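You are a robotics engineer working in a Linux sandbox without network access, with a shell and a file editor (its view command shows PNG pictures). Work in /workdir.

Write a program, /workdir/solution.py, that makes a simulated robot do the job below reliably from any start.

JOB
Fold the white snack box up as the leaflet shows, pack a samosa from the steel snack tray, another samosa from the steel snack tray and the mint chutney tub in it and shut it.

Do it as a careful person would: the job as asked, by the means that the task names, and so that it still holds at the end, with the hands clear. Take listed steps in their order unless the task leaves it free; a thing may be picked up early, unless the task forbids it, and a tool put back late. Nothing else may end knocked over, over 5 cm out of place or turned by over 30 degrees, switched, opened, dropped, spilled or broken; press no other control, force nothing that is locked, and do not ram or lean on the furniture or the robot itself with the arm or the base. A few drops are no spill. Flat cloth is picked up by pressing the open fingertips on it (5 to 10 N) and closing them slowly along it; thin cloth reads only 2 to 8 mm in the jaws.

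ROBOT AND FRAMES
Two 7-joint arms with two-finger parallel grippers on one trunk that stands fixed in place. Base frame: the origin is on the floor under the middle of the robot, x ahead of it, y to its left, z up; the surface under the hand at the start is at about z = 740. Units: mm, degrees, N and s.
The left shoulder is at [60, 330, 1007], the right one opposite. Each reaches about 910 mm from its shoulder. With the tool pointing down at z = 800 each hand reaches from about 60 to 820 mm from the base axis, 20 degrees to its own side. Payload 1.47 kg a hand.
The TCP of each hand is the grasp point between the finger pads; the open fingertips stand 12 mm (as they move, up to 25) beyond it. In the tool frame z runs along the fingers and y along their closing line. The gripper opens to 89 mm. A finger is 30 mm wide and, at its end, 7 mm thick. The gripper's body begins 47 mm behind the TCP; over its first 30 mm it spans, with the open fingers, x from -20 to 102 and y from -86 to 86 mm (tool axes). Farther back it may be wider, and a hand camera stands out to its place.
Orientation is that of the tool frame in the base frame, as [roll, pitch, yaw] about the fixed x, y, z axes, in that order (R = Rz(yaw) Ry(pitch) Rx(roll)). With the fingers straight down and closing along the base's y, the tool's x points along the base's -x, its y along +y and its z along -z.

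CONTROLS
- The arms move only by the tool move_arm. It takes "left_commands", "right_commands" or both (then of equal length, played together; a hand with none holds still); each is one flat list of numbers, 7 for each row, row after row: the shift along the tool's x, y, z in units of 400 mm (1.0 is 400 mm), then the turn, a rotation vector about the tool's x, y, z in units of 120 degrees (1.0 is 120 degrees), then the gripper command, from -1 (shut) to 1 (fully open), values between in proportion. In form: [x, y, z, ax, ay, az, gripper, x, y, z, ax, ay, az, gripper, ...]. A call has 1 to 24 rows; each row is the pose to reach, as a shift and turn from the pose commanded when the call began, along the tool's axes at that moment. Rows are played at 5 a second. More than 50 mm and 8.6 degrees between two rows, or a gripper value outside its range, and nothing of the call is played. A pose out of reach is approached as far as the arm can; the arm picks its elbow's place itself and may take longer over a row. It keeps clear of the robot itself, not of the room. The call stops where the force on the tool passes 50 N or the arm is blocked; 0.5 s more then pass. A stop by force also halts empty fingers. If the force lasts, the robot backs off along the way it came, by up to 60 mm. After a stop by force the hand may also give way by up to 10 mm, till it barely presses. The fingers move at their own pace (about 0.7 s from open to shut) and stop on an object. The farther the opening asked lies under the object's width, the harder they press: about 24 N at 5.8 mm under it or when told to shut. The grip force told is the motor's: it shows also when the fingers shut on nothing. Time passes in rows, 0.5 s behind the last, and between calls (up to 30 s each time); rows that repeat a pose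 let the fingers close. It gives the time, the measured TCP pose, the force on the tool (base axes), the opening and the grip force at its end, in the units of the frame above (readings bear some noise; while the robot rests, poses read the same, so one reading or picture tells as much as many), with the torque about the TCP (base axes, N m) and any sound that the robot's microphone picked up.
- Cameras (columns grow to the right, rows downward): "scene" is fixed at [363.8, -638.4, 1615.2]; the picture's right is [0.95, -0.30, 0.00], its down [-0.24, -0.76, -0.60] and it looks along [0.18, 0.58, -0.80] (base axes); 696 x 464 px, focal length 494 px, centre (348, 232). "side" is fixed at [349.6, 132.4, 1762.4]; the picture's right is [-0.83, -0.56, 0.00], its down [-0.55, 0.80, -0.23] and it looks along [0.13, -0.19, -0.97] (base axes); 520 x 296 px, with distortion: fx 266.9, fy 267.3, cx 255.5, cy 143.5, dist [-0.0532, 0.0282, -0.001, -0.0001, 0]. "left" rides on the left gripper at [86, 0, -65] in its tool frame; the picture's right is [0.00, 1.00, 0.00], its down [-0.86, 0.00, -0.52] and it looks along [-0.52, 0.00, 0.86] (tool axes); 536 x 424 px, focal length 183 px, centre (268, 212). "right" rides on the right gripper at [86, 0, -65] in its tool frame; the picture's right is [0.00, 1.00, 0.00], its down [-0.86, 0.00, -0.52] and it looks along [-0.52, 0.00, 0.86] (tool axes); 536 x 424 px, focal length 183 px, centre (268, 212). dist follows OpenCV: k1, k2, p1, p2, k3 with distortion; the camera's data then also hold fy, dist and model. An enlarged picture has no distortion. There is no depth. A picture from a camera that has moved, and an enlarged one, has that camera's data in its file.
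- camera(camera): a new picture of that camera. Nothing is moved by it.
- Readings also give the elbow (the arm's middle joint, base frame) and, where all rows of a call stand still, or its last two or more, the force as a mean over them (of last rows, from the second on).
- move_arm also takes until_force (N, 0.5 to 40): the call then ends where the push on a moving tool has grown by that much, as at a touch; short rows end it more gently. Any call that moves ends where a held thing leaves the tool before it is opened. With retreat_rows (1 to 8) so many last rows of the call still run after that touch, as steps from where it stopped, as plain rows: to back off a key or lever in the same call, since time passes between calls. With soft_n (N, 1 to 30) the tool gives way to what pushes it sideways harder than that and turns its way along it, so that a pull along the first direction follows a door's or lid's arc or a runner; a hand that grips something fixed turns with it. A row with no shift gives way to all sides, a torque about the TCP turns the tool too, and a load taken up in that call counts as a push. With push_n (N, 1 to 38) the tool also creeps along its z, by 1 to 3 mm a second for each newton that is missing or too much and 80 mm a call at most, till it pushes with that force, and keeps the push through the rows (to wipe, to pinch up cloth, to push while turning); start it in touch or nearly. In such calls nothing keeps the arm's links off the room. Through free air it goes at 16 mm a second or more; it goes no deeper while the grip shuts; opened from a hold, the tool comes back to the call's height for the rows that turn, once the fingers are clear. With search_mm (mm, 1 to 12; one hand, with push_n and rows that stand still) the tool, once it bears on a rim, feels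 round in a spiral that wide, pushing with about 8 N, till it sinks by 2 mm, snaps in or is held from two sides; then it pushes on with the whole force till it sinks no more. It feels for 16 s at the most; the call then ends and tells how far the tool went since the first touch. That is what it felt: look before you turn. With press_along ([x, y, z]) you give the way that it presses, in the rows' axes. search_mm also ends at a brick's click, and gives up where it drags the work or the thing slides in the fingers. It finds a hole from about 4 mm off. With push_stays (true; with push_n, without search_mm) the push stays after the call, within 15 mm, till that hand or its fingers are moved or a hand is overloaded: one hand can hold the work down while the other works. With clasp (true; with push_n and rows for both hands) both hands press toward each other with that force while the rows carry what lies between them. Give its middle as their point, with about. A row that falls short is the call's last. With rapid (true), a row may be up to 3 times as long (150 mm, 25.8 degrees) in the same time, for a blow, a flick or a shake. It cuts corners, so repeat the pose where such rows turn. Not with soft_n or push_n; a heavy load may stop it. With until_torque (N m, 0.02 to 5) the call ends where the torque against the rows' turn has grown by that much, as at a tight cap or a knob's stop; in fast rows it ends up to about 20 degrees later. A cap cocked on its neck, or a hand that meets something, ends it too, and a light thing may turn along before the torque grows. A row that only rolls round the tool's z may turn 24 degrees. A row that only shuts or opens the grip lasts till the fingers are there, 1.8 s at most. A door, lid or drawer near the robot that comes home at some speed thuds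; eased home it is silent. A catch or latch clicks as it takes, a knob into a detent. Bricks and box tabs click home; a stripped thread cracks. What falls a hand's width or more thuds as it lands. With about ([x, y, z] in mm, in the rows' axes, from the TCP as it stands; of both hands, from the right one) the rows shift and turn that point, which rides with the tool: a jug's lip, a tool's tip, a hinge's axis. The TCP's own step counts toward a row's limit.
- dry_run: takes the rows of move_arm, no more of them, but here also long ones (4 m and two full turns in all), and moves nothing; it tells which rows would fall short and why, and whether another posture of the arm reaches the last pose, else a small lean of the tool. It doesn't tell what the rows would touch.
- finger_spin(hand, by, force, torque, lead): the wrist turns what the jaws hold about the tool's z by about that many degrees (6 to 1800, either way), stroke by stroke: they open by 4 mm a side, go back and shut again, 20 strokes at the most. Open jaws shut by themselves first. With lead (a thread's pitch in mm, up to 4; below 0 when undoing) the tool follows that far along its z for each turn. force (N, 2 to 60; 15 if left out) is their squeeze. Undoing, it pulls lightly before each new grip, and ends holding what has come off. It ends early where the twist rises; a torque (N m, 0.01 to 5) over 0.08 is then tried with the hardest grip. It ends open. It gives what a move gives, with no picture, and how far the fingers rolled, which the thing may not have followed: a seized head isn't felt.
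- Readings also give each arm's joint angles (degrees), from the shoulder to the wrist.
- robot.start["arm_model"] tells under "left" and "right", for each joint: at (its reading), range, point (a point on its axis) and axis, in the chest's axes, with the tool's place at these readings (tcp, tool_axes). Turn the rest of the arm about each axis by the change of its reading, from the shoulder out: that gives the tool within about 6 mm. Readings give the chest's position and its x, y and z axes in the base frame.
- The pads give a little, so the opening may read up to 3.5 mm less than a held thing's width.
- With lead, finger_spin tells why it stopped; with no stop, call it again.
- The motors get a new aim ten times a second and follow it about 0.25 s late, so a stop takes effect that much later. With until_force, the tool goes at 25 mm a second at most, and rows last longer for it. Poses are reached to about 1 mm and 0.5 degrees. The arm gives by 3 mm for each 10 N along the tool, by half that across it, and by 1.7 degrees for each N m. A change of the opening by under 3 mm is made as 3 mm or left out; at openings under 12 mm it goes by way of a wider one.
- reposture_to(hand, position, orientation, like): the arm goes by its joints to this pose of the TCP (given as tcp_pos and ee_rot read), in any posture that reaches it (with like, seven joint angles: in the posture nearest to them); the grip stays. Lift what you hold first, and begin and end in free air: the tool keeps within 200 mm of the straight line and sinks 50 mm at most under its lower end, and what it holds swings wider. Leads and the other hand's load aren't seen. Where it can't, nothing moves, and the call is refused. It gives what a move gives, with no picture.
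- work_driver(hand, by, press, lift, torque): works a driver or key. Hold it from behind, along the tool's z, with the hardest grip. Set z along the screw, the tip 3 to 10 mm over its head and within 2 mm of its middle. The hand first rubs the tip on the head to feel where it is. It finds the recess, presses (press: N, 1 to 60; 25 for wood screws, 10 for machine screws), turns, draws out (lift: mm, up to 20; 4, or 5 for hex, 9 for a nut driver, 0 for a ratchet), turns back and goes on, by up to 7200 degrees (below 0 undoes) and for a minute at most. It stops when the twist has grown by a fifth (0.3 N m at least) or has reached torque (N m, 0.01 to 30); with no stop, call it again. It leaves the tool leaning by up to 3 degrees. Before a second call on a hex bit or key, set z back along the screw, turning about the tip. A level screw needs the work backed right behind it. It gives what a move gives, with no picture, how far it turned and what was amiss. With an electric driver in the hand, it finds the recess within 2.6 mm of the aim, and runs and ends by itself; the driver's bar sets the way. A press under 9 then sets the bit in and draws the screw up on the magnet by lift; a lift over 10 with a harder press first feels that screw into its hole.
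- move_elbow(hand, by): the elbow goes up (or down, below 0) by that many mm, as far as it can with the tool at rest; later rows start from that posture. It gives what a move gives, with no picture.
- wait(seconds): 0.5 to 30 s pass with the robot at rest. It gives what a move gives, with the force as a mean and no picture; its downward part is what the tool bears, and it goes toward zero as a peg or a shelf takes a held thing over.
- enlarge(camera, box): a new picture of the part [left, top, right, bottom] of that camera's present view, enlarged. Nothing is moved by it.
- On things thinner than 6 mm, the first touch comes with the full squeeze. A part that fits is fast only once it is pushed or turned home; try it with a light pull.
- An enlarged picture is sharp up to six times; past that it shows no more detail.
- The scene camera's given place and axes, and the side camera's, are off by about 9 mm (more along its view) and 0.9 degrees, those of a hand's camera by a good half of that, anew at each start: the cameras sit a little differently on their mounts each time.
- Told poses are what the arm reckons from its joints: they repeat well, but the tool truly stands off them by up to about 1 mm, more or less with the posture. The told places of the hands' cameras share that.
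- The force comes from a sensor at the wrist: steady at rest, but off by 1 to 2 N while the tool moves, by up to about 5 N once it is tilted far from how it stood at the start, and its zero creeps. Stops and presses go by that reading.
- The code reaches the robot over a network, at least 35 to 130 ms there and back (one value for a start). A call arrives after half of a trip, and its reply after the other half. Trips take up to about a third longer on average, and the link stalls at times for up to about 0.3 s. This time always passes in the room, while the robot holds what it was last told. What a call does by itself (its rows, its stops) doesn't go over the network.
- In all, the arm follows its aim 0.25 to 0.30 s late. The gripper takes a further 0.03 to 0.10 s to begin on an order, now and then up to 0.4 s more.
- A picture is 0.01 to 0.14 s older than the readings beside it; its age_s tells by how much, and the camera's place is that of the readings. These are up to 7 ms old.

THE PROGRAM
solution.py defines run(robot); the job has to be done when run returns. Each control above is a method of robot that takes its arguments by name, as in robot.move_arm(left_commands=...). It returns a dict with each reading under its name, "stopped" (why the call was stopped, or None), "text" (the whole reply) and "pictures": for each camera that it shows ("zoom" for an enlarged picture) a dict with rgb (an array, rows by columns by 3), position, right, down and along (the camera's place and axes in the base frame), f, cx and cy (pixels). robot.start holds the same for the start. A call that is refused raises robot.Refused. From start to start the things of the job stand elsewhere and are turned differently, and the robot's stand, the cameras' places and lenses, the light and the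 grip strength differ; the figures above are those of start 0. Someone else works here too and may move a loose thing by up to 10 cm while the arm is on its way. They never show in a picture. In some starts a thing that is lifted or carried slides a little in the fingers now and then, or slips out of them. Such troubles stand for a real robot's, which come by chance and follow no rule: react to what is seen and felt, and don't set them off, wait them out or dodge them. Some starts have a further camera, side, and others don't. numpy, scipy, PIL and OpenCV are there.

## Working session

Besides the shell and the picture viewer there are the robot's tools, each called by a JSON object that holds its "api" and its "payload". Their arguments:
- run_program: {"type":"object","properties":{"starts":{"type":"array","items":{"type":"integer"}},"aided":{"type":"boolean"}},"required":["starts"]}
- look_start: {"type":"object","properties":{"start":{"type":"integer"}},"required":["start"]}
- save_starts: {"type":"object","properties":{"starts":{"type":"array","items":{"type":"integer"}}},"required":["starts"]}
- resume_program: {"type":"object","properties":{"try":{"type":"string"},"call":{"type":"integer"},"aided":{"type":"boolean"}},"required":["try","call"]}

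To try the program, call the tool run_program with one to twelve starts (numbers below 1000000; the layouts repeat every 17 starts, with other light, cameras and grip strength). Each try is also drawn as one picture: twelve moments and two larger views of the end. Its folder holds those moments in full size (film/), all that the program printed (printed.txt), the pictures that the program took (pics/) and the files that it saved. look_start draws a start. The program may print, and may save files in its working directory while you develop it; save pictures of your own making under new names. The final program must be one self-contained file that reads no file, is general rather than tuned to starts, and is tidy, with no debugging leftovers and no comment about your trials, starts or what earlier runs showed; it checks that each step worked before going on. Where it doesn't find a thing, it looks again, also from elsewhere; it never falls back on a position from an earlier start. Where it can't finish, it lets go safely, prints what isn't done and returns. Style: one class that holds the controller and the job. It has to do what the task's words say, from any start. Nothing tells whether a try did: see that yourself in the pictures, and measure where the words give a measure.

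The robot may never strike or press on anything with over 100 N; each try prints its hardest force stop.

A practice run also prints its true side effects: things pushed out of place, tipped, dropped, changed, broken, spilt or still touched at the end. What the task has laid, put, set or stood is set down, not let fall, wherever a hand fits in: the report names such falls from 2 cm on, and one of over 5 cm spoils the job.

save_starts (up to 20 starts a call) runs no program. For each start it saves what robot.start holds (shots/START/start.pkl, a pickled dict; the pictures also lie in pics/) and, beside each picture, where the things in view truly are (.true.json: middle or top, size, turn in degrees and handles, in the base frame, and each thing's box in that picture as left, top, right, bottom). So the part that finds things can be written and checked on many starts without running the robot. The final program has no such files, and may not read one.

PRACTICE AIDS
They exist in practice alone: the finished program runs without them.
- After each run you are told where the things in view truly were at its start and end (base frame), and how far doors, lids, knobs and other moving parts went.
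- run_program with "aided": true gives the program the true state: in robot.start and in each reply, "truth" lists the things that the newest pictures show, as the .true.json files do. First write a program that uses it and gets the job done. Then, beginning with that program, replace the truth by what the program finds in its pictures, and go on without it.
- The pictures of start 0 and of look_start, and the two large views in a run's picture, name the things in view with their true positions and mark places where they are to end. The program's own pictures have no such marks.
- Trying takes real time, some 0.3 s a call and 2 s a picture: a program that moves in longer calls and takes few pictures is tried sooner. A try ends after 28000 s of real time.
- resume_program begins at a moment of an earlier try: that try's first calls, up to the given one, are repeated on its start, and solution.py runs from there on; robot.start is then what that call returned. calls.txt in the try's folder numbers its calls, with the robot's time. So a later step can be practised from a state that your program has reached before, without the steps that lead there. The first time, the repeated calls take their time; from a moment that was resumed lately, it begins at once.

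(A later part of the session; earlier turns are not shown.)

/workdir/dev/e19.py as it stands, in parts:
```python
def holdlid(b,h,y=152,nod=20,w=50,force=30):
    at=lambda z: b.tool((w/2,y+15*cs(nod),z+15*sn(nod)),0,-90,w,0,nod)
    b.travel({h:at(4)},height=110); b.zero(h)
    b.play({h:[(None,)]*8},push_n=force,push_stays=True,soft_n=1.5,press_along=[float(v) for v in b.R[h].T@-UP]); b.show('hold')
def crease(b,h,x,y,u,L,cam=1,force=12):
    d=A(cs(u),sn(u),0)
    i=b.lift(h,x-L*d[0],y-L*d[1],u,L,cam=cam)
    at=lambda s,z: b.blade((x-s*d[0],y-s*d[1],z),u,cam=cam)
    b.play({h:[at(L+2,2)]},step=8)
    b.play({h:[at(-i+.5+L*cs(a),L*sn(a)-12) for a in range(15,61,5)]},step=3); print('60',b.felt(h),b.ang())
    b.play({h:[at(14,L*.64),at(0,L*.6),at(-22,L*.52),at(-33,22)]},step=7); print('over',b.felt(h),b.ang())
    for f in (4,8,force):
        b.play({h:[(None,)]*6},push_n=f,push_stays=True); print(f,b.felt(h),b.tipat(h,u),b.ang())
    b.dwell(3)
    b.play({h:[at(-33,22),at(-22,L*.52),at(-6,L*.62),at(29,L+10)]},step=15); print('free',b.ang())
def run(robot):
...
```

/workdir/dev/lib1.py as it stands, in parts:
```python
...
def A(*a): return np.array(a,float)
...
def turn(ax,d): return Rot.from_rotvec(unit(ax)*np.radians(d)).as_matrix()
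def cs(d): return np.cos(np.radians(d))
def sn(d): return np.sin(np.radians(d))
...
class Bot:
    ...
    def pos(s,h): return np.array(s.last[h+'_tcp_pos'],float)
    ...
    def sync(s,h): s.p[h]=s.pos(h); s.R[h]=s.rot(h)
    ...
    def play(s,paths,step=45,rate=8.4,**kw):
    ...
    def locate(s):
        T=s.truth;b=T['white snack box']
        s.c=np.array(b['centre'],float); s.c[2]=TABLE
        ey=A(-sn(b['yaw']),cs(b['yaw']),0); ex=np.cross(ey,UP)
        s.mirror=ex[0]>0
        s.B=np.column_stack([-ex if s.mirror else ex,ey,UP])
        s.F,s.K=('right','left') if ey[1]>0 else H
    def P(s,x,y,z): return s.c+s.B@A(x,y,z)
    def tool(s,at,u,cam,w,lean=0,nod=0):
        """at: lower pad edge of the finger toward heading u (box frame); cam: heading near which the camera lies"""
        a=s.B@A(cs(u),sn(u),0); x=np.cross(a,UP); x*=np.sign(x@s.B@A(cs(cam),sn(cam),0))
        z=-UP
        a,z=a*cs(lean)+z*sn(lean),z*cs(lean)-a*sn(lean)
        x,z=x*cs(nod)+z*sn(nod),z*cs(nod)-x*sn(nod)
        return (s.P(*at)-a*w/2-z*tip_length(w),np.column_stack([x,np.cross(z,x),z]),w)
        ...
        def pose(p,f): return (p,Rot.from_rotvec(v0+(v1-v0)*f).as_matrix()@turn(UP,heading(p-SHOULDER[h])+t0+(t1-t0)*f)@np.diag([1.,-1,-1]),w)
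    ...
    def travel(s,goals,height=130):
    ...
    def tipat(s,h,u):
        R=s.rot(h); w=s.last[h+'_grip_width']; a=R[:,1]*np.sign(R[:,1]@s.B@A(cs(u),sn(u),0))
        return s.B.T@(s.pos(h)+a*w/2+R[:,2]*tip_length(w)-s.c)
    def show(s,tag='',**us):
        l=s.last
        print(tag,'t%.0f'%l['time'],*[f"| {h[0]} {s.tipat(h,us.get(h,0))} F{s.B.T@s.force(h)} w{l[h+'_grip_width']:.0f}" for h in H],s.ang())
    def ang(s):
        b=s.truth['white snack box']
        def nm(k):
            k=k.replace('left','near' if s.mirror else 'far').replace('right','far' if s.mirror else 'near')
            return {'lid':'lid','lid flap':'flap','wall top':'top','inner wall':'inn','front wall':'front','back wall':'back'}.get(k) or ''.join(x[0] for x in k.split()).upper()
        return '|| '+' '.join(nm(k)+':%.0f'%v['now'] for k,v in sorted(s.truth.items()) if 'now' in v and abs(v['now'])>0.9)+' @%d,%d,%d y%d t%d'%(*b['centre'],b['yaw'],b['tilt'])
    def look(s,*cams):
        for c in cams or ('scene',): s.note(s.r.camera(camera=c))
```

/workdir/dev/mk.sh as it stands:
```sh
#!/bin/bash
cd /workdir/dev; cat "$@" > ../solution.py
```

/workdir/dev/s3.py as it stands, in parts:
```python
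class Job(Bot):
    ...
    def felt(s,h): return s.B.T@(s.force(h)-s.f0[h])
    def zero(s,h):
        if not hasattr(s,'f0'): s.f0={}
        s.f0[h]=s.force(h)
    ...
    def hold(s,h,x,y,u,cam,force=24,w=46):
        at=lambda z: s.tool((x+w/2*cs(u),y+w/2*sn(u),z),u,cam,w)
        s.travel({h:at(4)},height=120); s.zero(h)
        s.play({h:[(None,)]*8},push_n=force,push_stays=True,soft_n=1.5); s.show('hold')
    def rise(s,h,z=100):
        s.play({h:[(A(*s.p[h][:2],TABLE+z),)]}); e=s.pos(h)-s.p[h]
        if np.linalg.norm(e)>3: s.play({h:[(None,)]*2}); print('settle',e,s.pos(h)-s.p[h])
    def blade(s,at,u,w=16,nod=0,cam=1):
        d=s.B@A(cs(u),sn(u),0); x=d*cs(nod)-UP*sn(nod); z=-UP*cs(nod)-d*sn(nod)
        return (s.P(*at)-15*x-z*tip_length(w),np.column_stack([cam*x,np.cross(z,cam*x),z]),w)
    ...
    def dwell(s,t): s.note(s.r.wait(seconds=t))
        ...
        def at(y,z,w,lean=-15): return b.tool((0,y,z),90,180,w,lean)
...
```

```bash
cd /workdir/dev; python - <<'E'
s=open('s3.py').read()
s=s.replace("if np.linalg.norm(e)>3: s.play({h:[(None,)]*2}); print('settle',e,s.pos(h)-s.p[h])","if np.linalg.norm(e)>1.5: s.sync(h); s.play({h:[(A(*s.p[h][:2],TABLE+z),)]})")
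open('s3.py','w').write(s)
E
cat > e20.py <<'E'
def swing(b,pose,piv,frm,to,a):
    Q=turn(np.cross(b.B@A(*frm),b.B@A(*to)),a); c=b.P(*piv)
    return (c+Q@(pose[0]-c),Q@pose[1],pose[2])
def back(b,h):
    def grip(up,w):
        p=b.tool((-92.5+w/2,225,1+up),0,90,w,0,35)
        return swing(b,p,(-92.5,0,1),(0,0,1),(1,0,0),11)
    b.travel({h:grip(66,36)},height=110); b.play({h:[grip(22,36)]},step=15); b.zero(h)
    b.play({h:[grip(22,0)]}); print('grip',b.felt(h),b.last[h+'_grip_width'],b.last[h+'_grip_force'],b.ang())
    up=lambda a,u=22,w=0: swing(b,grip(u,w),(0,79.6,1),(0,1,0),(0,0,1),a)
    for a in (10,20,30,40,52):
        b.play({h:[up(a-5),up(a)]},step=10); print(a,b.felt(h),b.ang())
    b.dwell(2)
    b.play({h:[up(a) for a in (45,40,35,30)]},step=12); print('down',b.felt(h),b.ang())
    b.play({h:[up(30,22,36)]}); b.play({h:[up(30,75,36)]},step=20); b.show('free')
def pusher(b,a):
    bk=min(a,90); r=np.interp(a,[90,180],[127,121]); e=lambda a: A(cs(a),sn(a))
    lean=np.interp(a,[90,170],[30,0]); over=24*np.maximum(0,sn(60-a))
    y,z=A(79.6,1)+56*e(bk)+r*e(a)+e(a-90)
    if a<60: y,z=A(79.6,1)+208*e(a)-24*e(60)
    return b.blade((0,y,z),-90,nod=-lean,cam=-1)
def upright(b,h):
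    b.travel({h:pusher(b,20)},height=190); b.zero(h)
    for aa in (range(20,46,5),range(50,71,5),range(75,91,5)):
        b.play({h:[pusher(b,a) for a in aa]},step=12); print(aa,b.felt(h),b.ang())
    b.dwell(3)
    b.play({h:[pusher(b,a) for a in range(85,39,-5)]},step=20); b.show('free')
def shut(b,h):
    b.zero(h)
    b.play({h:[pusher(b,a) for a in range(45,91,5)]},step=12); print(90,b.felt(h),b.ang())
    for a in range(100,181,10):
        b.play({h:[pusher(b,a-5),pusher(b,a)]},step=8); print(a,b.felt(h),b.ang())
    if b.truth['lid']['now']<70: return
    for f in (5,10,18):
        b.play({h:[(None,)]*6},push_n=f,push_stays=True); print(f,b.felt(h),b.tipat(h,0),b.ang())
    b.dwell(3); b.rise(h,130); b.show('free')
def run(robot):
    b=Job(robot); F,K=b.F,b.K
    b.rise(K,120); b.travel({K:b.tool((0,340,110),0,90,40)}); b.rise(F,130); b.look(K,'scene'); b.locate()
    b.hold(F,0,-45,0,-90,force=15); b.look(K,'scene'); b.locate()
    back(b,K); b.look(K,'scene'); b.locate(); upright(b,K); b.look(K,'scene'); b.locate()
    b.rise(F,130); b.travel({F:b.blade((0,-81.5,16),90,40,-25,-1)},height=120)
    shut(b,K); b.look(K,F,'scene'); b.dwell(10); b.look('scene'); b.show('end')
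E
sh mk.sh lib1.py s3.py e20.py
```

```text
(no output)
```

{"api": "resume_program", "payload": {"try": "055_start8", "call": 190, "aided": true}}

```text
start 8: the program ran to its end; ended at 472 s after 52 calls; force stops 0; side effects: none; picture: runs/059_start8/film.png
truly, at the start (base frame, mm): white snack box middle [407.0, -139.0, 741.0], turned 172.0 degrees; samosa middle [629.0, 284.0, 754.0], turned -180.0 degrees; white snack box inside top [407.0, -140.0, 742.0], turned 172.0 degrees; samosa middle [623.0, 200.0, 754.0], turned -130.0 degrees; mint chutney tub middle [605.0, 114.0, 756.0], turned 172.0 degrees; white snack box left side middle [530.0, -155.0, 741.0], turned to 0.0 degrees (shut 90.0, open 0.0); white snack box left back ear middle [516.0, -261.0, 741.0], turned to 0.0 degrees (shut 90.0, open 0.0); white snack box left front ear middle [544.0, -50.0, 741.0], turned to -0.0 degrees (shut 90.0, open 0.0); white snack box back wall middle [393.0, -245.0, 741.0], turned to -0.0 degrees (shut 90.0, open 0.0); white snack box left lid wing middle [492.0, -368.0, 741.0], turned to 0.0 degrees (shut 90.0, open 0.0); snack box leaflet middle [807.0, -105.0, 873.0], turned -90.0 degrees; white snack box front wall middle [422.0, -32.0, 741.0], turned to -0.0 degrees (shut 90.0, open 0.0); white snack box lid middle [379.0, -348.0, 741.0], turned to 0.0 degrees (shut 90.0, open 0.0); white snack box wall top middle [426.0, -2.0, 741.0], turned to -0.0 degrees (shut 90.0, open 0.0); steel snack tray middle [617.0, 203.0, 746.0], turned 172.0 degrees; white snack box inner wall middle [430.0, 28.0, 741.0], turned to -0.0 degrees (shut 90.0, open 0.0)
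truly, at the end (base frame, mm): white snack box middle [405.0, -136.0, 741.0], turned 172.0 degrees; samosa middle [629.0, 284.0, 754.0], turned -180.0 degrees; white snack box inside top [405.0, -138.0, 742.0], turned 172.0 degrees; samosa middle [623.0, 200.0, 754.0], turned -130.0 degrees; mint chutney tub middle [605.0, 114.0, 756.0], turned 172.0 degrees; white snack box front wall middle [416.0, -57.0, 769.0], turned to 89.5 degrees (shut 90.0, open 0.0); white snack box inner wall middle [416.0, -62.0, 770.0], turned to 91.6 degrees (shut 90.0, open 0.0); white snack box wall top middle [416.0, -60.0, 797.0], turned to 87.6 degrees (shut 90.0, open 0.0); white snack box left front ear middle [482.0, -69.0, 769.0], turned to 89.6 degrees (shut 90.0, open 0.0); white snack box left side middle [500.0, -150.0, 769.0], turned to 90.3 degrees (shut 90.0, open 0.0); white snack box right side middle [311.0, -123.0, 769.0], turned to 90.9 degrees (shut 90.0, open 0.0); white snack box left back ear middle [460.0, -223.0, 769.0], turned to 88.2 degrees (shut 90.0, open 0.0); white snack box right back ear middle [329.0, -204.0, 768.0], turned to 88.6 degrees (shut 90.0, open 0.0); white snack box back wall middle [390.0, -243.0, 744.0], turned to 5.1 degrees (shut 90.0, open 0.0); white snack box lid middle [376.0, -346.0, 749.0], turned to -3.1 degrees (shut 90.0, open 0.0); white snack box left lid wing middle [463.0, -361.0, 770.0], turned to 101.0 degrees (shut 90.0, open 0.0)
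truly, parts that move: white snack box left side turns from 90 (shut) to 0 (open) degrees: 0 at the start, 0 to 90.3 on the way, 90.3 at the end; white snack box left back ear turns from 90 (shut) to 0 (open) degrees: 0 at the start, 0 to 88.2 on the way, 88.2 at the end; white snack box left front ear turns from 90 (shut) to 0 (open) degrees: -0 at the start, -0 to 89.6 on the way, 89.6 at the end; white snack box back wall turns from 90 (shut) to 0 (open) degrees: -0 at the start, -0.2 to 52.2 on the way, 5.1 at the end; white snack box left lid wing turns from 90 (shut) to 0 (open) degrees: 0 at the start, 0 to 101.7 on the way, 101 at the end; white snack box front wall turns from 90 (shut) to 0 (open) degrees: -0 at the start, -0 to 89.5 on the way, 89.5 at the end; white snack box lid turns from 90 (shut) to 0 (open) degrees: 0 at the start, -3.1 to 1.4 on the way, -3.1 at the end; white snack box wall top turns from 90 (shut) to 0 (open) degrees: -0 at the start, -0 to 87.7 on the way, 87.6 at the end
 t422 | l [ 23.  -44.1   2.3] F[ 0.6 -0.6 14.4] w47 | r [-60.2 170.4 134.4] F[0.5 0.6 0. ] w36 || back:13 front:90 inn:92 FBE:88 FLW:101 FS:90 lid:-2 flap:102 NBE:89 NLW:102 NS:91 top:88 @406,-137,741 y172 t0
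range(20, 46, 5) [-0.2 -0.3 -0.2] || back:13 front:90 inn:92 FBE:88 FFE:90 FLW:101 FS:90 lid:-3 flap:102 NBE:89 NLW:102 NS:91 top:88 @406,-137,741 y172 t0
range(50, 71, 5) [0.1 0.  0. ] || back:5 front:90 inn:92 FBE:88 FFE:90 FLW:101 FS:90 lid:-3 flap:102 NBE:89 NLW:102 NS:91 top:88 @406,-137,741 y172 t0
range(75, 91, 5) [ 0.  -0.1 -0.4] || back:5 front:90 inn:92 FBE:88 FFE:90 FLW:101 FS:90 lid:-3 flap:102 NBE:89 NLW:102 NS:91 top:88 @406,-137,741 y172 t0
free t439 | l [ 24.1 -43.9   2.3] F[ 0.7 -0.8 15. ] w47 | r [  7.8 240.4 106.3] F[0.3 0.6 0.5] w16 || back:5 front:90 inn:92 FBE:88 FFE:90 FLW:101 FS:90 lid:-3 flap:102 NBE:89 NLW:102 NS:91 top:88 @406,-137,741 y172 t0
90 [0.2 0.3 0.1] || back:5 front:90 inn:92 FBE:88 FFE:90 FLW:101 FS:90 lid:-3 flap:102 NBE:89 NLW:102 NS:91 top:88 @405,-136,741 y172 t0
100 [-0.   0.2  0.3] || back:5 front:90 inn:92 FBE:88 FFE:90 FLW:101 FS:90 lid:-3 flap:102 NBE:89 NLW:102 NS:91 top:88 @405,-136,741 y172 t0
110 [-0.   0.1 -0.1] || back:5 front:90 inn:92 FBE:88 FFE:90 FLW:101 FS:90 lid:-3 flap:102 NBE:89 NLW:102 NS:91 top:88 @405,-136,741 y172 t0
120 [0.2 0.1 0.2] || back:5 front:90 inn:92 FBE:88 FFE:90 FLW:101 FS:90 lid:-3 flap:102 NBE:89 NLW:102 NS:91 top:88 @405,-136,741 y172 t0
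130 [-0.1  0.2  0.1] || back:5 front:90 inn:92 FBE:88 FFE:90 FLW:101 FS:90 lid:-3 flap:102 NBE:89 NLW:102 NS:91 top:88 @405,-136,741 y172 t0
140 [-0.1 -0.   0.1] || back:5 front:90 inn:92 FBE:88 FFE:90 FLW:101 FS:90 lid:-3 flap:102 NBE:89 NLW:102 NS:91 top:88 @405,-136,741 y172 t0
150 [-0.   0.1  0.1] || back:5 front:90 inn:92 FBE:88 FFE:90 FLW:101 FS:90 lid:-3 flap:102 NBE:89 NLW:102 NS:91 top:88 @405,-136,741 y172 t0
160 [0.  0.  0.2] || back:5 front:90 inn:92 FBE:88 FFE:90 FLW:101 FS:90 lid:-3 flap:102 NBE:89 NLW:102 NS:91 top:88 @405,-136,741 y172 t0
170 [-0.1  0.2  0.1] || back:5 front:90 inn:92 FBE:88 FFE:90 FLW:101 FS:90 lid:-3 flap:102 NBE:89 NLW:102 NS:91 top:88 @405,-136,741 y172 t0
180 [0. 0. 0.] || back:5 front:90 inn:92 FBE:88 FFE:90 FLW:101 FS:90 lid:-3 flap:102 NBE:89 NLW:102 NS:91 top:88 @405,-136,741 y172 t0
end t472 | l [ 20.4 -94.9   9.3] F[ 0.1 -1.7 -1. ] w40 | r [  7.2 -26.1  58.4] F[0.6 0.5 0.3] w16 || back:5 front:90 inn:92 FBE:88 FFE:90 FLW:101 FS:90 lid:-3 flap:102 NBE:89 NLW:102 NS:91 top:88 @405,-136,741 y172 t0
```

```bash
cd /workdir; head -16 runs/059_start8/printed.txt | sed 's/front:90 inn:9. FBE:88//; s/top:8. //'
```

```text
hold t401 | l [ 22.4 -43.5   2.1] F[ 1.  -0.7 14.9] w47 | r [ -5.3 346.8 110. ] F[0.4 0.3 0.1] w40 ||  FLW:102 FS:90 flap:102 NBE:88 NLW:102 NS:91 @405,-137,741 y172 t0
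grip [ 0.5 -0.6  0.1] 2.0 24.3 ||  FLW:101 FS:90 flap:102 NBE:88 NLW:102 NS:91 @405,-137,741 y172 t0
10 [ 0.2 -0.2 -1. ] || back:10  FLW:101 FS:90 flap:102 NBE:88 NLW:102 NS:91 @405,-137,741 y172 t0
20 [ 1.   0.9 -2. ] || back:19  FLW:101 FS:90 lid:1 flap:102 NBE:88 NLW:102 NS:91 @405,-137,741 y172 t0
30 [-0.2 -1.  -2.3] || back:30  FLW:101 FS:90 flap:102 NBE:88 NLW:102 NS:91 @405,-137,741 y172 t0
40 [ 0.2 -0.3 -2.5] || back:40  FLW:101 FS:90 flap:102 NBE:88 NLW:102 NS:91 @405,-137,741 y172 t0
52 [-0.   2.2  0. ] || back:52  FLW:101 FS:90 flap:102 NBE:89 NLW:102 NS:91 @405,-137,741 y172 t0
down [-1.9  1.5  0.9] || back:30  FLW:101 FS:90 flap:102 NBE:89 NLW:102 NS:91 @406,-137,741 y172 t0
free t422 | l [ 23.  -44.1   2.3] F[ 0.6 -0.6 14.4] w47 | r [-60.2 170.4 134.4] F[0.5 0.6 0. ] w36 || back:13  FLW:101 FS:90 lid:-2 flap:102 NBE:89 NLW:102 NS:91 @406,-137,741 y172 t0
range(20, 46, 5) [-0.2 -0.3 -0.2] || back:13  FFE:90 FLW:101 FS:90 lid:-3 flap:102 NBE:89 NLW:102 NS:91 @406,-137,741 y172 t0
range(50, 71, 5) [0.1 0.  0. ] || back:5  FFE:90 FLW:101 FS:90 lid:-3 flap:102 NBE:89 NLW:102 NS:91 @406,-137,741 y172 t0
range(75, 91, 5) [ 0.  -0.1 -0.4] || back:5  FFE:90 FLW:101 FS:90 lid:-3 flap:102 NBE:89 NLW:102 NS:91 @406,-137,741 y172 t0
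free t439 | l [ 24.1 -43.9   2.3] F[ 0.7 -0.8 15. ] w47 | r [  7.8 240.4 106.3] F[0.3 0.6 0.5] w16 || back:5  FFE:90 FLW:101 FS:90 lid:-3 flap:102 NBE:89 NLW:102 NS:91 @406,-137,741 y172 t0
90 [0.2 0.3 0.1] || back:5  FFE:90 FLW:101 FS:90 lid:-3 flap:102 NBE:89 NLW:102 NS:91 @405,-136,741 y172 t0
100 [-0.   0.2  0.3] || back:5  FFE:90 FLW:101 FS:90 lid:-3 flap:102 NBE:89 NLW:102 NS:91 @405,-136,741 y172 t0
110 [-0.   0.1 -0.1] || back:5  FFE:90 FLW:101 FS:90 lid:-3 flap:102 NBE:89 NLW:102 NS:91 @405,-136,741 y172 t0
```

```bash
cd /workdir/dev; python - <<'E'
s=open('e20.py').read()
s=s.replace("for a in (10,20,30,40,52):","for a in (15,25,35,45,55,65):").replace("for a in (45,40,35,30)]","for a in (55,45,35,28,22)]").replace("up(30,22,36)","up(22,22,36)").replace("up(30,75,36)","up(22,75,36)")
s=s.replace("-24*e(60)\n","-24*e(60); z=max(z,18)\n")
s=s.replace("b.travel({h:pusher(b,20)},height=190); b.zero(h)","b.travel({h:b.blade((0,305,18),-90,nod=-30,cam=-1)},height=190); b.zero(h)").replace("range(20,46,5),range(50,71,5)","range(10,26,5),range(30,46,5),range(50,71,5)")
s=s.replace("range(85,39,-5)]","range(85,9,-5)]").replace("for a in range(45,91,5)]","for a in range(15,91,5)]")
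s=s.replace("    b.zero(h)\n    b.play({h:[pusher","    b.zero(h)\n    b.play({h:[pusher")
open('e20.py','w').write(s)
E
sh mk.sh lib1.py s3.py e20.py
```

```text
(no output)
```

{"api": "resume_program", "payload": {"try": "055_start8", "call": 190, "aided": true}}

```text
start 8: the program ran to its end; ended at 491 s after 61 calls; force stops 0; side effects: snack box lid is still touched; picture: runs/060_start8/film.png
truly, at the start (base frame, mm): white snack box middle [407.0, -139.0, 741.0], turned 172.0 degrees; samosa middle [629.0, 284.0, 754.0], turned -180.0 degrees; white snack box inside top [407.0, -140.0, 742.0], turned 172.0 degrees; samosa middle [623.0, 200.0, 754.0], turned -130.0 degrees; mint chutney tub middle [605.0, 114.0, 756.0], turned 172.0 degrees; white snack box left side middle [530.0, -155.0, 741.0], turned to 0.0 degrees (shut 90.0, open 0.0); white snack box left back ear middle [516.0, -261.0, 741.0], turned to 0.0 degrees (shut 90.0, open 0.0); white snack box left front ear middle [544.0, -50.0, 741.0], turned to -0.0 degrees (shut 90.0, open 0.0); white snack box back wall middle [393.0, -245.0, 741.0], turned to -0.0 degrees (shut 90.0, open 0.0); white snack box left lid wing middle [492.0, -368.0, 741.0], turned to 0.0 degrees (shut 90.0, open 0.0); snack box leaflet middle [807.0, -105.0, 873.0], turned -90.0 degrees; white snack box front wall middle [422.0, -32.0, 741.0], turned to -0.0 degrees (shut 90.0, open 0.0); white snack box lid middle [379.0, -348.0, 741.0], turned to 0.0 degrees (shut 90.0, open 0.0); white snack box wall top middle [426.0, -2.0, 741.0], turned to -0.0 degrees (shut 90.0, open 0.0); steel snack tray middle [617.0, 203.0, 746.0], turned 172.0 degrees; white snack box inner wall middle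 [430.0, 28.0, 741.0], turned to -0.0 degrees (shut 90.0, open 0.0)
truly, at the end (base frame, mm): white snack box middle [404.0, -136.0, 741.0], turned 172.0 degrees; samosa middle [629.0, 284.0, 754.0], turned -180.0 degrees; samosa middle [623.0, 200.0, 754.0], turned -130.0 degrees; mint chutney tub middle [605.0, 114.0, 756.0], turned 172.0 degrees; white snack box front wall middle [415.0, -57.0, 769.0], turned to 89.5 degrees (shut 90.0, open 0.0); white snack box wall top middle [415.0, -60.0, 797.0], turned to 87.5 degrees (shut 90.0, open 0.0); white snack box lid flap middle [413.0, -74.0, 826.0], turned to 101.8 degrees (shut 90.0, open 0.0); white snack box lid middle [402.0, -148.0, 824.0], turned to 73.1 degrees (shut 90.0, open 0.0); white snack box left lid wing middle [491.0, -149.0, 805.0], turned to 101.3 degrees (shut 90.0, open 0.0); white snack box right lid wing middle [316.0, -125.0, 805.0], turned to 101.3 degrees (shut 90.0, open 0.0); white snack box left side middle [499.0, -150.0, 769.0], turned to 90.3 degrees (shut 90.0, open 0.0); white snack box right side middle [309.0, -123.0, 769.0], turned to 90.9 degrees (shut 90.0, open 0.0); white snack box back wall middle [392.0, -217.0, 769.0], turned to 86.4 degrees (shut 90.0, open 0.0); white snack box left back ear middle [459.0, -222.0, 769.0], turned to 89.5 degrees (shut 90.0, open 0.0); white snack box right back ear middle [327.0, -204.0, 768.0], turned to 89.5 degrees (shut 90.0, open 0.0); steel snack tray middle [617.0, 203.0, 746.0], turned 172.0 degrees
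truly, parts that move: white snack box left side turns from 90 (shut) to 0 (open) degrees: 0 at the start, 0 to 90.3 on the way, 90.3 at the end; white snack box left back ear turns from 90 (shut) to 0 (open) degrees: 0 at the start, 0 to 90.1 on the way, 89.5 at the end; white snack box left front ear turns from 90 (shut) to 0 (open) degrees: -0 at the start, -0 to -0 on the way, -0 at the end; white snack box back wall turns from 90 (shut) to 0 (open) degrees: -0 at the start, -0.2 to 90.5 on the way, 86.4 at the end; white snack box left lid wing turns from 90 (shut) to 0 (open) degrees: 0 at the start, 0 to 101.7 on the way, 101.3 at the end; white snack box front wall turns from 90 (shut) to 0 (open) degrees: -0 at the start, -0 to 89.5 on the way, 89.5 at the end; white snack box lid turns from 90 (shut) to 0 (open) degrees: 0 at the start, -0.7 to 92.5 on the way, 73.1 at the end; white snack box wall top turns from 90 (shut) to 0 (open) degrees: -0 at the start, -0 to 87.7 on the way, 87.5 at the end
FLW:101 FS:90 lid:8 flap:102 NBE:90 NLW:102 NS:91 top:88 @406,-137,741 y172 t0
free t444 | l [ 24.3 -43.4   2.1] F[ 0.4 -0.7 14.4] w47 | r [  7.8 285.5  10.6] F[0.6 0.3 0.3] w16 || back:32 front:90 inn:92 FBE:88 FLW:101 FS:90 flap:102 NBE:89 NLW:101 NS:91 top:88 @406,-137,741 y172 t0
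90 [ 0.1  0.1 -0.1] || back:86 front:90 inn:92 FBE:90 FLW:101 FS:90 lid:6 flap:102 NBE:90 NLW:101 NS:91 top:88 @405,-136,741 y172 t0
100 [0.3 0.1 0.4] || back:90 front:90 inn:92 FBE:90 FLW:101 FS:90 lid:9 flap:102 NBE:90 NLW:101 NS:91 top:88 @405,-136,741 y172 t0
110 [-0.   0.3  0.5] || back:90 front:90 inn:92 FBE:90 FLW:101 FS:90 lid:19 flap:102 NBE:90 NLW:101 NS:91 top:88 @405,-136,741 y172 t0
120 [0.  0.4 0.3] || back:90 front:90 inn:92 FBE:90 FLW:101 FS:90 lid:30 flap:102 NBE:90 NLW:101 NS:91 top:88 @405,-136,741 y172 t0
130 [-0.   0.2  0.5] || back:90 front:90 inn:92 FBE:90 FLW:101 FS:90 lid:40 flap:102 NBE:90 NLW:101 NS:91 top:88 @405,-136,741 y172 t0
140 [0.2 0.2 0.4] || back:90 front:90 inn:92 FBE:90 FLW:101 FS:90 lid:49 flap:102 NBE:90 NLW:101 NS:91 top:88 @405,-136,741 y172 t0
150 [0.1 0.2 0.1] || back:90 front:90 inn:92 FBE:90 FLW:101 FS:90 lid:59 flap:102 NBE:90 NLW:101 NS:91 top:88 @405,-136,741 y172 t0
160 [-0.2 -0.3  0.6] || back:90 front:90 inn:92 FBE:90 FLW:101 FS:90 lid:69 flap:102 NBE:90 NLW:101 NS:91 top:88 @405,-136,741 y172 t0
170 [-0.5 -0.4  0.6] || back:90 front:90 inn:92 FBE:90 FLW:101 FS:90 lid:80 flap:102 NBE:90 NLW:101 NS:91 top:88 @405,-136,741 y172 t0
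180 [ 0.1 -0.4  0.1] || back:90 front:90 inn:92 FBE:90 FLW:101 FS:90 lid:89 flap:102 NBE:90 NLW:101 NS:91 top:88 @405,-136,741 y172 t0
5 [1.  0.5 4.8] [  6.7 -27.1  53.8] || back:90 front:90 inn:92 FBE:90 FLW:101 FS:90 lid:92 flap:102 NBE:90 NLW:101 NS:91 top:88 @405,-136,741 y172 t0
10 [0.5 0.8 8.8] [  6.6 -27.1  53.4] || back:90 front:90 inn:92 FBE:90 FLW:101 FS:90 lid:92 flap:102 NBE:90 NLW:101 NS:91 top:88 @405,-136,741 y172 t0
18 [ 3.6  3.  17.8] [  7.1 -27.   52.7] || back:90 front:90 inn:92 FBE:90 FLW:101 FS:90 lid:92 flap:102 NBE:90 NLW:101 NS:91 top:88 @405,-136,741 y172 t0
free t480 | l [ 20.2 -94.8   9.8] F[ 0.1 -1.9 -1. ] w41 | r [  7.7 -26.5 105.1] F[0.7 0.2 0.5] w16 || back:86 front:90 inn:92 FBE:90 FLW:101 FS:90 lid:73 flap:102 NBE:90 NLW:101 NS:91 top:88 @404,-136,741 y172 t0
end t491 | l [ 20.2 -94.8   9.8] F[-0.1 -2.  -0.9] w41 | r [  7.6 -26.5 104.9] F[0.8 0.6 0.4] w16 || back:86 front:90 inn:92 FBE:90 FLW:101 FS:90 lid:73 flap:102 NBE:90 NLW:101 NS:91 top:88 @404,-136,741 y172 t0
```

```bash
cd /workdir; head -17 runs/060_start8/printed.txt | sed 's/front:90 inn:9. FBE:88//; s/top:8. //'
```

```text
hold t401 | l [ 22.7 -43.4   2.2] F[ 0.9 -0.7 14.8] w47 | r [ -5.3 346.8 110. ] F[0.5 0.7 0.2] w40 ||  FLW:102 FS:90 flap:102 NBE:88 NLW:102 NS:91 @405,-137,741 y172 t0
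grip [ 1.2 -1.1  0.1] 2.0 24.7 ||  FLW:101 FS:90 flap:102 NBE:88 NLW:102 NS:91 @405,-137,741 y172 t0
15 [ 0.9 -1.4 -2.2] || back:14  FLW:101 FS:90 lid:1 flap:102 NBE:88 NLW:102 NS:91 @405,-137,741 y172 t0
25 [ 1.2 -0.1 -1.6] || back:24  FLW:101 FS:90 lid:2 flap:102 NBE:88 NLW:102 NS:91 @406,-138,741 y172 t0
35 [ 0.8  1.1 -1.6] || back:34  FLW:101 FS:90 flap:102 NBE:88 NLW:102 NS:91 @406,-138,741 y172 t0
45 [ 0.4  1.9 -0.2] || back:45  FLW:101 FS:90 flap:102 NBE:88 NLW:102 NS:91 @406,-138,741 y172 t0
55 [ 0.8  0.8 -0.6] || back:55  FLW:101 FS:90 flap:102 NBE:89 NLW:102 NS:91 @405,-138,741 y172 t0
65 [ 1.6  1.2 -0.7] || back:65 front:90 inn:92 FBE:89 FLW:101 FS:90 flap:102 NBE:89 NLW:102 NS:91 @405,-138,741 y172 t0
down [-0.9 -0.   0. ] || back:22  FLW:101 FS:90 flap:102 NBE:89 NLW:102 NS:91 @406,-137,741 y172 t0
free t424 | l [ 23.2 -43.7   2.2] F[ 0.4 -0.7 14.4] w47 | r [-60.9 188.7 121. ] F[0.6 0.4 0.2] w36 || back:22  FLW:101 FS:90 flap:102 NBE:89 NLW:102 NS:91 @406,-137,741 y172 t0
range(10, 26, 5) [-0.1  0.7  0.5] || back:26  FLW:101 FS:90 flap:102 NBE:89 NLW:102 NS:91 @406,-137,741 y172 t0
range(30, 46, 5) [ 0.1  0.2 -0.1] || back:43  FLW:101 FS:90 lid:3 flap:102 NBE:89 NLW:102 NS:91 @406,-137,741 y172 t0
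range(50, 71, 5) [-0.2  0.1 -0.5] || back:65 front:90 inn:92 FBE:89 FLW:101 FS:90 lid:7 flap:102 NBE:89 NLW:102 NS:91 @406,-137,741 y172 t0
range(75, 91, 5) [-0.2  0.2  0.1] || back:85 front:90 inn:92 FBE:89 FLW:101 FS:90 lid:8 flap:102 NBE:90 NLW:102 NS:91 @406,-137,741 y172 t0
free t444 | l [ 24.3 -43.4   2.1] F[ 0.4 -0.7 14.4] w47 | r [  7.8 285.5  10.6] F[0.6 0.3 0.3] w16 || back:32  FLW:101 FS:90 flap:102 NBE:89 NLW:101 NS:91 @406,-137,741 y172 t0
90 [ 0.1  0.1 -0.1] || back:86 front:90 inn:92 FBE:90 FLW:101 FS:90 lid:6 flap:102 NBE:90 NLW:101 NS:91 @405,-136,741 y172 t0
100 [0.3 0.1 0.4] || back:90 front:90 inn:92 FBE:90 FLW:101 FS:90 lid:9 flap:102 NBE:90 NLW:101 NS:91 @405,-136,741 y172 t0
```

```bash
cd /workdir; for r in 040 041 042 043 044 045; do if grep -q '(104,0)' runs/${r}_start8/solution.py; then echo $r; cat runs/${r}_start8/printed.txt; fi; done; ls runs/060_start8/pics | tail -8
```

```text
044
go t108 | l [ 28.9 -55.7   0.7] F[ 1.5 -2.2 28.3] w60 | r [-67.  101.1  70.2] F[ 0.2  0.  -0.5] w40 || FBE:82 FFE:-9 FS:79 NFE:-11 NS:86 @410,-141,741 y173 t0
79.4
57 0 89.3 [-0.5  0.   0. ] -> 86.4
104 0 77.4 [-0.1 -0.   0.3] -> 77.4
57 0 89.5 [-0.2  0.3  0.3] -> 86.4
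57 5 89.3 [-0.4  0.1  0.3] -> 86.4
110 0 70.8 [0.6 0.4 0.5] -> 71.2
57 0 89.1 [-0.3  0.2  0.1] -> 86.4
110 5 71.1 [0.1 0.  0.4] -> 71.1
57 0 89.8 [-0.4 -0.   0.2] -> 86.4
57 5 89.1 [-0.3 -0.   0.4] -> 86.4
292_right.json
292_right.png
293_left.json
293_left.png
294_scene.json
294_scene.png
296_scene.json
296_scene.png
```

View /workdir/runs/060_start8/film.png

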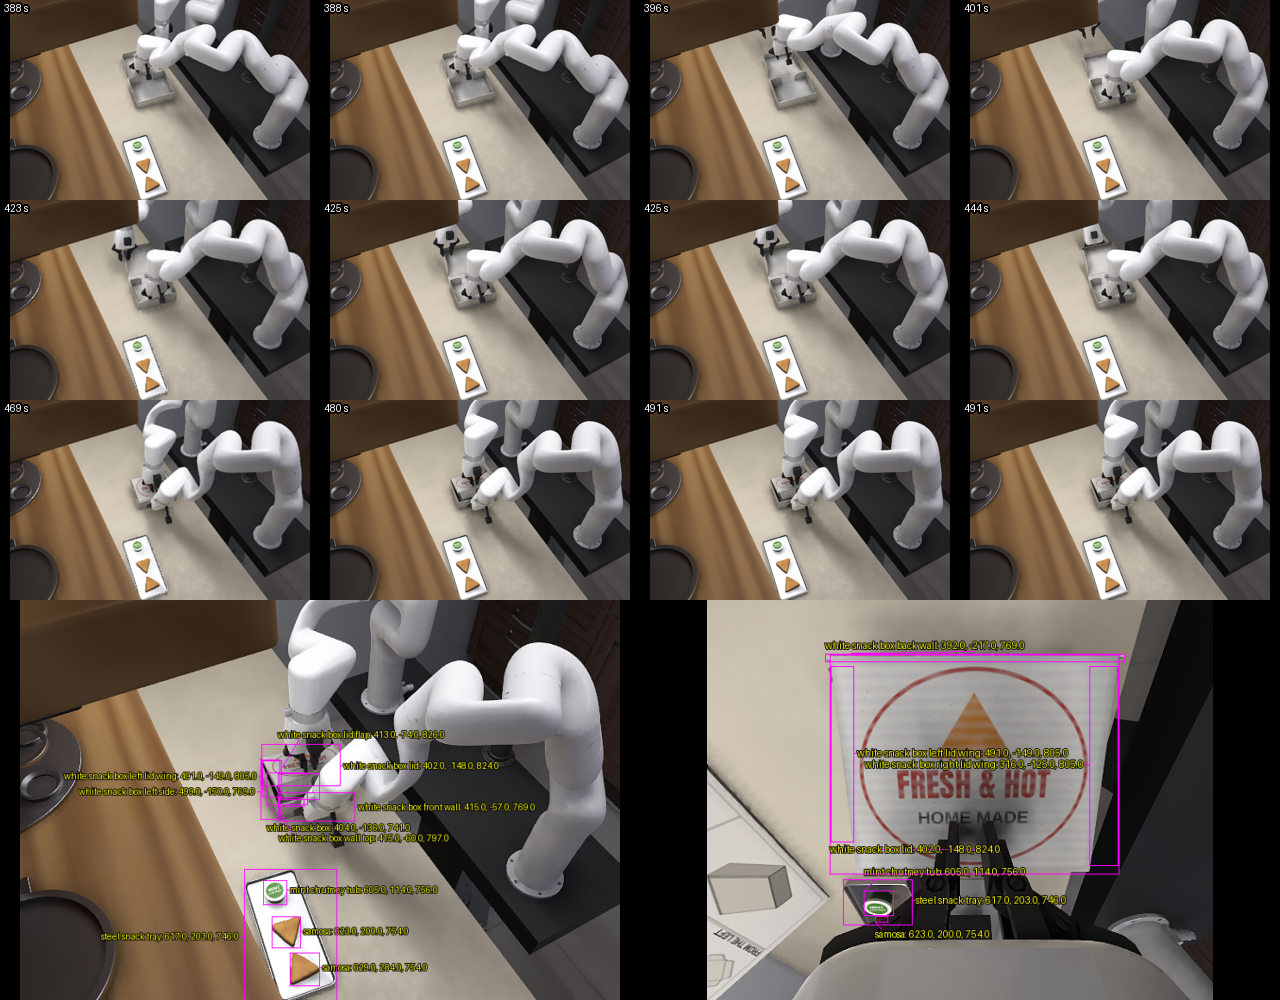

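```bash
cd /workdir/dev; python - <<'E'
a=open('e19.py').read().split('def run')[0]
a=a.replace("""    for f in (4,8,force):
        b.play({h:[(None,)]*6},push_n=f,push_stays=True); print(f,b.felt(h),b.tipat(h,u),b.ang())
    b.dwell(3)""","    b.dwell(4)").replace("at(-33,22),at(-22,L*.52),at(-6","at(-22,L*.52),at(-6")
c=open('e20.py').read().split('def shut')[0].replace("lean=np.interp(a,[90,170],[30,0])","lean=np.interp(a,[168,180],[30,10])")
open('s4.py','w').write(a+c+'''def shut(b,h,g):
    b.zero(h)
    b.play({h:[pusher(b,a) for a in range(15,131,5)]},step=16); print(130,b.felt(h),b.ang())
    for a in (140,150,160,168):
        b.play({h:[pusher(b,a-5),pusher(b,a)]},step=8); print(a,b.felt(h),b.ang())
    b.play({g:[b.blade((0,-85,70),90,40,-18,-1),b.blade((0,-170,90),90,40,-18,-1)]})
    b.play({h:[pusher(b,a) for a in (172,176,180)]},step=8); print(a,b.felt(h),b.ang())
    if b.truth['lid']['now']<70: return
    for f in (5,10,18):
        b.play({h:[(None,)]*6},push_n=f,push_stays=True); print(f,b.felt(h),b.tipat(h,0),b.ang())
    b.dwell(3); b.play({h:[pusher(b,a) for a in range(175,100,-5)]},step=10); b.show('free')
''')
open('e22.py','w').write('''def run(robot):
    b=Job(robot); F,K=b.F,b.K
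    b.rise(K,120); b.travel({K:b.tool((0,300,110),0,90,40)}); b.look(K,'scene'); b.locate()
    holdlid(b,F); b.look(K); b.locate()
    crease(b,K,0,287,-90,50,-1); b.look(K); b.locate()
    crease(b,K,-92.5,250,0,49.5); b.look(K); b.locate()
    crease(b,K,92.5,250,180,49.5); b.look(K,F,'scene'); b.locate()
    b.rise(K,120); b.travel({K:b.tool((0,340,110),0,90,40)}); b.rise(F,130); b.look(K,'scene'); b.locate()
    b.hold(F,0,-45,0,-90,force=15); b.look(K,'scene'); b.locate()
    back(b,K); b.look(K,'scene'); b.locate(); upright(b,K); b.look(K,'scene'); b.locate()
    b.rise(F,130); b.look(F); b.locate(); b.travel({F:b.blade((0,-71.5,61.5),90,40,-18,-1)},height=120)
    shut(b,K,F); b.look(K,F,'scene'); b.dwell(10); b.look('scene'); b.show('end')
''')
s=open('s4.py').read().replace("(0,0,1),(1,0,0),11)","(0,0,1),(1,0,0),0.01)"); open('s4.py','w').write(s)
E
sh mk.sh lib1.py s3.py s4.py e22.py
```

```text
(no output)
```

{"api": "resume_program", "payload": {"try": "053_start8", "call": 126, "aided": true}}

```text
start 8: the program ran to its end; ended at 440 s after 97 calls; force stops 1, the hardest at 60 N; side effects: snack box roll is still touched; snack box lid is still touched; picture: runs/061_start8/film.png
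truly, at the start (base frame, mm): white snack box middle [407.0, -139.0, 741.0], turned 172.0 degrees; samosa middle [629.0, 284.0, 754.0], turned -180.0 degrees; white snack box inside top [407.0, -140.0, 742.0], turned 172.0 degrees; samosa middle [623.0, 200.0, 754.0], turned -130.0 degrees; mint chutney tub middle [605.0, 114.0, 756.0], turned 172.0 degrees; white snack box left side middle [530.0, -155.0, 741.0], turned to 0.0 degrees (shut 90.0, open 0.0); white snack box left back ear middle [516.0, -261.0, 741.0], turned to 0.0 degrees (shut 90.0, open 0.0); white snack box left front ear middle [544.0, -50.0, 741.0], turned to -0.0 degrees (shut 90.0, open 0.0); white snack box back wall middle [393.0, -245.0, 741.0], turned to -0.0 degrees (shut 90.0, open 0.0); white snack box left lid wing middle [492.0, -368.0, 741.0], turned to 0.0 degrees (shut 90.0, open 0.0); snack box leaflet middle [807.0, -105.0, 873.0], turned -90.0 degrees; white snack box front wall middle [422.0, -32.0, 741.0], turned to -0.0 degrees (shut 90.0, open 0.0); white snack box lid middle [379.0, -348.0, 741.0], turned to 0.0 degrees (shut 90.0, open 0.0); white snack box wall top middle [426.0, -2.0, 741.0], turned to -0.0 degrees (shut 90.0, open 0.0); steel snack tray middle [617.0, 203.0, 746.0], turned 172.0 degrees; white snack box inner wall middle [430.0, 28.0, 741.0], turned to -0.0 degrees (shut 90.0, open 0.0)
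truly, at the end (base frame, mm): white snack box middle [420.0, -120.0, 742.0], turned 175.0 degrees; samosa middle [629.0, 284.0, 754.0], turned -180.0 degrees; white snack box inside top [419.0, -121.0, 743.0], turned 175.0 degrees; samosa middle [623.0, 200.0, 754.0], turned -130.0 degrees; mint chutney tub middle [605.0, 114.0, 756.0], turned 172.0 degrees; white snack box wall top middle [426.0, -43.0, 797.0], turned to 87.4 degrees (shut 90.0, open 0.0); white snack box lid middle [417.0, -153.0, 859.0], turned to 35.5 degrees (shut 90.0, open 0.0); white snack box front wall middle [427.0, -41.0, 769.0], turned to 90.4 degrees (shut 90.0, open 0.0); white snack box lid flap middle [422.0, -88.0, 907.0], turned to 86.4 degrees (shut 90.0, open 0.0); white snack box right lid wing middle [323.0, -125.0, 849.0], turned to 82.2 degrees (shut 90.0, open 0.0); white snack box left lid wing middle [511.0, -141.0, 849.0], turned to 87.9 degrees (shut 90.0, open 0.0); white snack box right side middle [324.0, -111.0, 770.0], turned to 89.4 degrees (shut 90.0, open 0.0); white snack box left side middle [515.0, -129.0, 770.0], turned to 90.3 degrees (shut 90.0, open 0.0); white snack box back wall middle [413.0, -199.0, 770.0], turned to 90.8 degrees (shut 90.0, open 0.0); white snack box right back ear middle [346.0, -182.0, 770.0], turned to 106.6 degrees (shut 90.0, open 0.0); white snack box left back ear middle [481.0, -195.0, 770.0], turned to 106.5 degrees (shut 90.0, open 0.0)
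truly, parts that move: white snack box left side turns from 90 (shut) to 0 (open) degrees: 0 at the start, 0 to 90.5 on the way, 90.3 at the end; white snack box left back ear turns from 90 (shut) to 0 (open) degrees: 0 at the start, 0 to 106.8 on the way, 106.5 at the end; white snack box left front ear turns from 90 (shut) to 0 (open) degrees: -0 at the start, -0 to -0 on the way, -0 at the end; white snack box back wall turns from 90 (shut) to 0 (open) degrees: -0 at the start, -0.2 to 90.8 on the way, 90.8 at the end; white snack box left lid wing turns from 90 (shut) to 0 (open) degrees: 0 at the start, 0 to 152.5 on the way, 87.9 at the end; white snack box front wall turns from 90 (shut) to 0 (open) degrees: -0 at the start, -0 to 90.5 on the way, 90.4 at the end; white snack box lid turns from 90 (shut) to 0 (open) degrees: 0 at the start, -1.4 to 35.7 on the way, 35.5 at the end; white snack box wall top turns from 90 (shut) to 0 (open) degrees: -0 at the start, -0 to 88.1 on the way, 87.4 at the end
0
15 [ 1.4 -0.9 -1.8] || back:14 front:90 inn:92 FBE:88 FLW:90 FS:90 flap:86 NBE:88 NLW:88 NS:91 top:88 @406,-140,741 y172 t0
25 [ 1.2 -0.  -2.3] || back:25 front:90 inn:92 FBE:88 FLW:90 FS:90 flap:86 NBE:88 NLW:88 NS:91 top:88 @406,-140,741 y172 t0
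35 [ 1.1  0.2 -2.1] || back:35 front:90 inn:92 FBE:88 FLW:90 FS:90 flap:86 NBE:88 NLW:88 NS:91 top:88 @406,-140,741 y172 t0
45 [ 1.   0.5 -2.2] || back:45 front:90 inn:92 FBE:88 FLW:90 FS:90 flap:86 NBE:89 NLW:88 NS:91 top:88 @406,-140,741 y172 t0
55 [-0.4  0.  -2.7] || back:56 front:90 inn:92 FBE:88 FLW:90 FS:90 lid:-1 flap:86 NBE:89 NLW:88 NS:91 top:88 @406,-140,741 y172 t0
65 [ 0.   0.6 -2.1] || back:66 front:90 inn:92 FBE:89 FLW:90 FS:90 lid:-1 flap:86 NBE:89 NLW:88 NS:91 top:88 @406,-140,741 y172 t0
down [-1.4 -0.2 -0.4] || back:23 front:90 inn:92 FBE:88 FLW:90 FS:90 flap:86 NBE:89 NLW:88 NS:91 top:88 @406,-139,741 y172 t0
free t404 | l [ 22.6 -44.6   2.3] F[ 0.2  0.2 14.3] w47 | r [-74.  186.1 125.1] F[ 0.5  0.4 -0.3] w36 || back:23 front:90 inn:92 FBE:88 FLW:88 FS:90 flap:86 NBE:89 NLW:88 NS:91 top:88 @406,-139,741 y172 t0
range(10, 26, 5) [-0.2  0.5  0.3] || back:23 front:90 inn:92 FBE:88 FLW:88 FS:90 flap:86 NBE:89 NLW:88 NS:91 top:88 @406,-139,741 y172 t0
range(30, 46, 5) [0.3 0.2 0. ] || back:23 front:90 inn:92 FBE:88 FLW:88 FS:90 lid:3 flap:86 NBE:89 NLW:88 NS:91 top:88 @406,-139,741 y172 t0
range(50, 71, 5) [-0.2  0.4  0. ] || back:65 front:90 inn:92 FBE:89 FLW:88 FS:90 lid:7 flap:86 NBE:89 NLW:88 NS:91 top:88 @406,-139,741 y172 t0
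range(75, 91, 5) [-0.2  0.6  0.2] || back:85 front:90 inn:92 FBE:89 FLW:88 FS:90 lid:8 flap:86 NBE:89 NLW:88 NS:91 top:88 @406,-139,741 y172 t0
free t424 | l [ 22.6 -44.9   2.2] F[ 0.2 -0.2 14.6] w47 | r [  7.6 285.5  10.1] F[0.8 0.4 0. ] w16 || back:32 front:90 inn:92 FBE:88 FLW:88 FS:90 flap:86 NBE:89 NLW:88 NS:91 top:88 @406,-139,741 y172 t0
130 [1.2 4.1 8.4] || back:90 front:90 inn:92 FBE:90 FLW:88 FS:90 lid:36 flap:86 NBE:90 NLW:87 NS:91 top:87 @409,-133,741 y172 t0
140 [ 4.9 18.6 32.5] || back:91 front:90 inn:92 FBE:98 FLW:88 FS:90 lid:36 flap:86 NBE:99 NLW:86 NS:91 top:87 @416,-124,741 y174 t0
STOPPED stopped in row 4 (right hand): the force on the tool passed its limit at 60 N (the readings are from after the stop); the commanded pose is now the measured one
 t440 | l [ 15.1 -92.5  60.4] F[ 0.7 -2.4  1.2] w40 | r [ -1.9  -0.9 147.9] F[0.  2.6 3.2] w16 || back:91 front:90 inn:92 FBE:107 FLW:88 FS:90 lid:36 flap:86 NBE:107 NLW:82 NS:89 top:87 @420,-120,742 y175 t1
```

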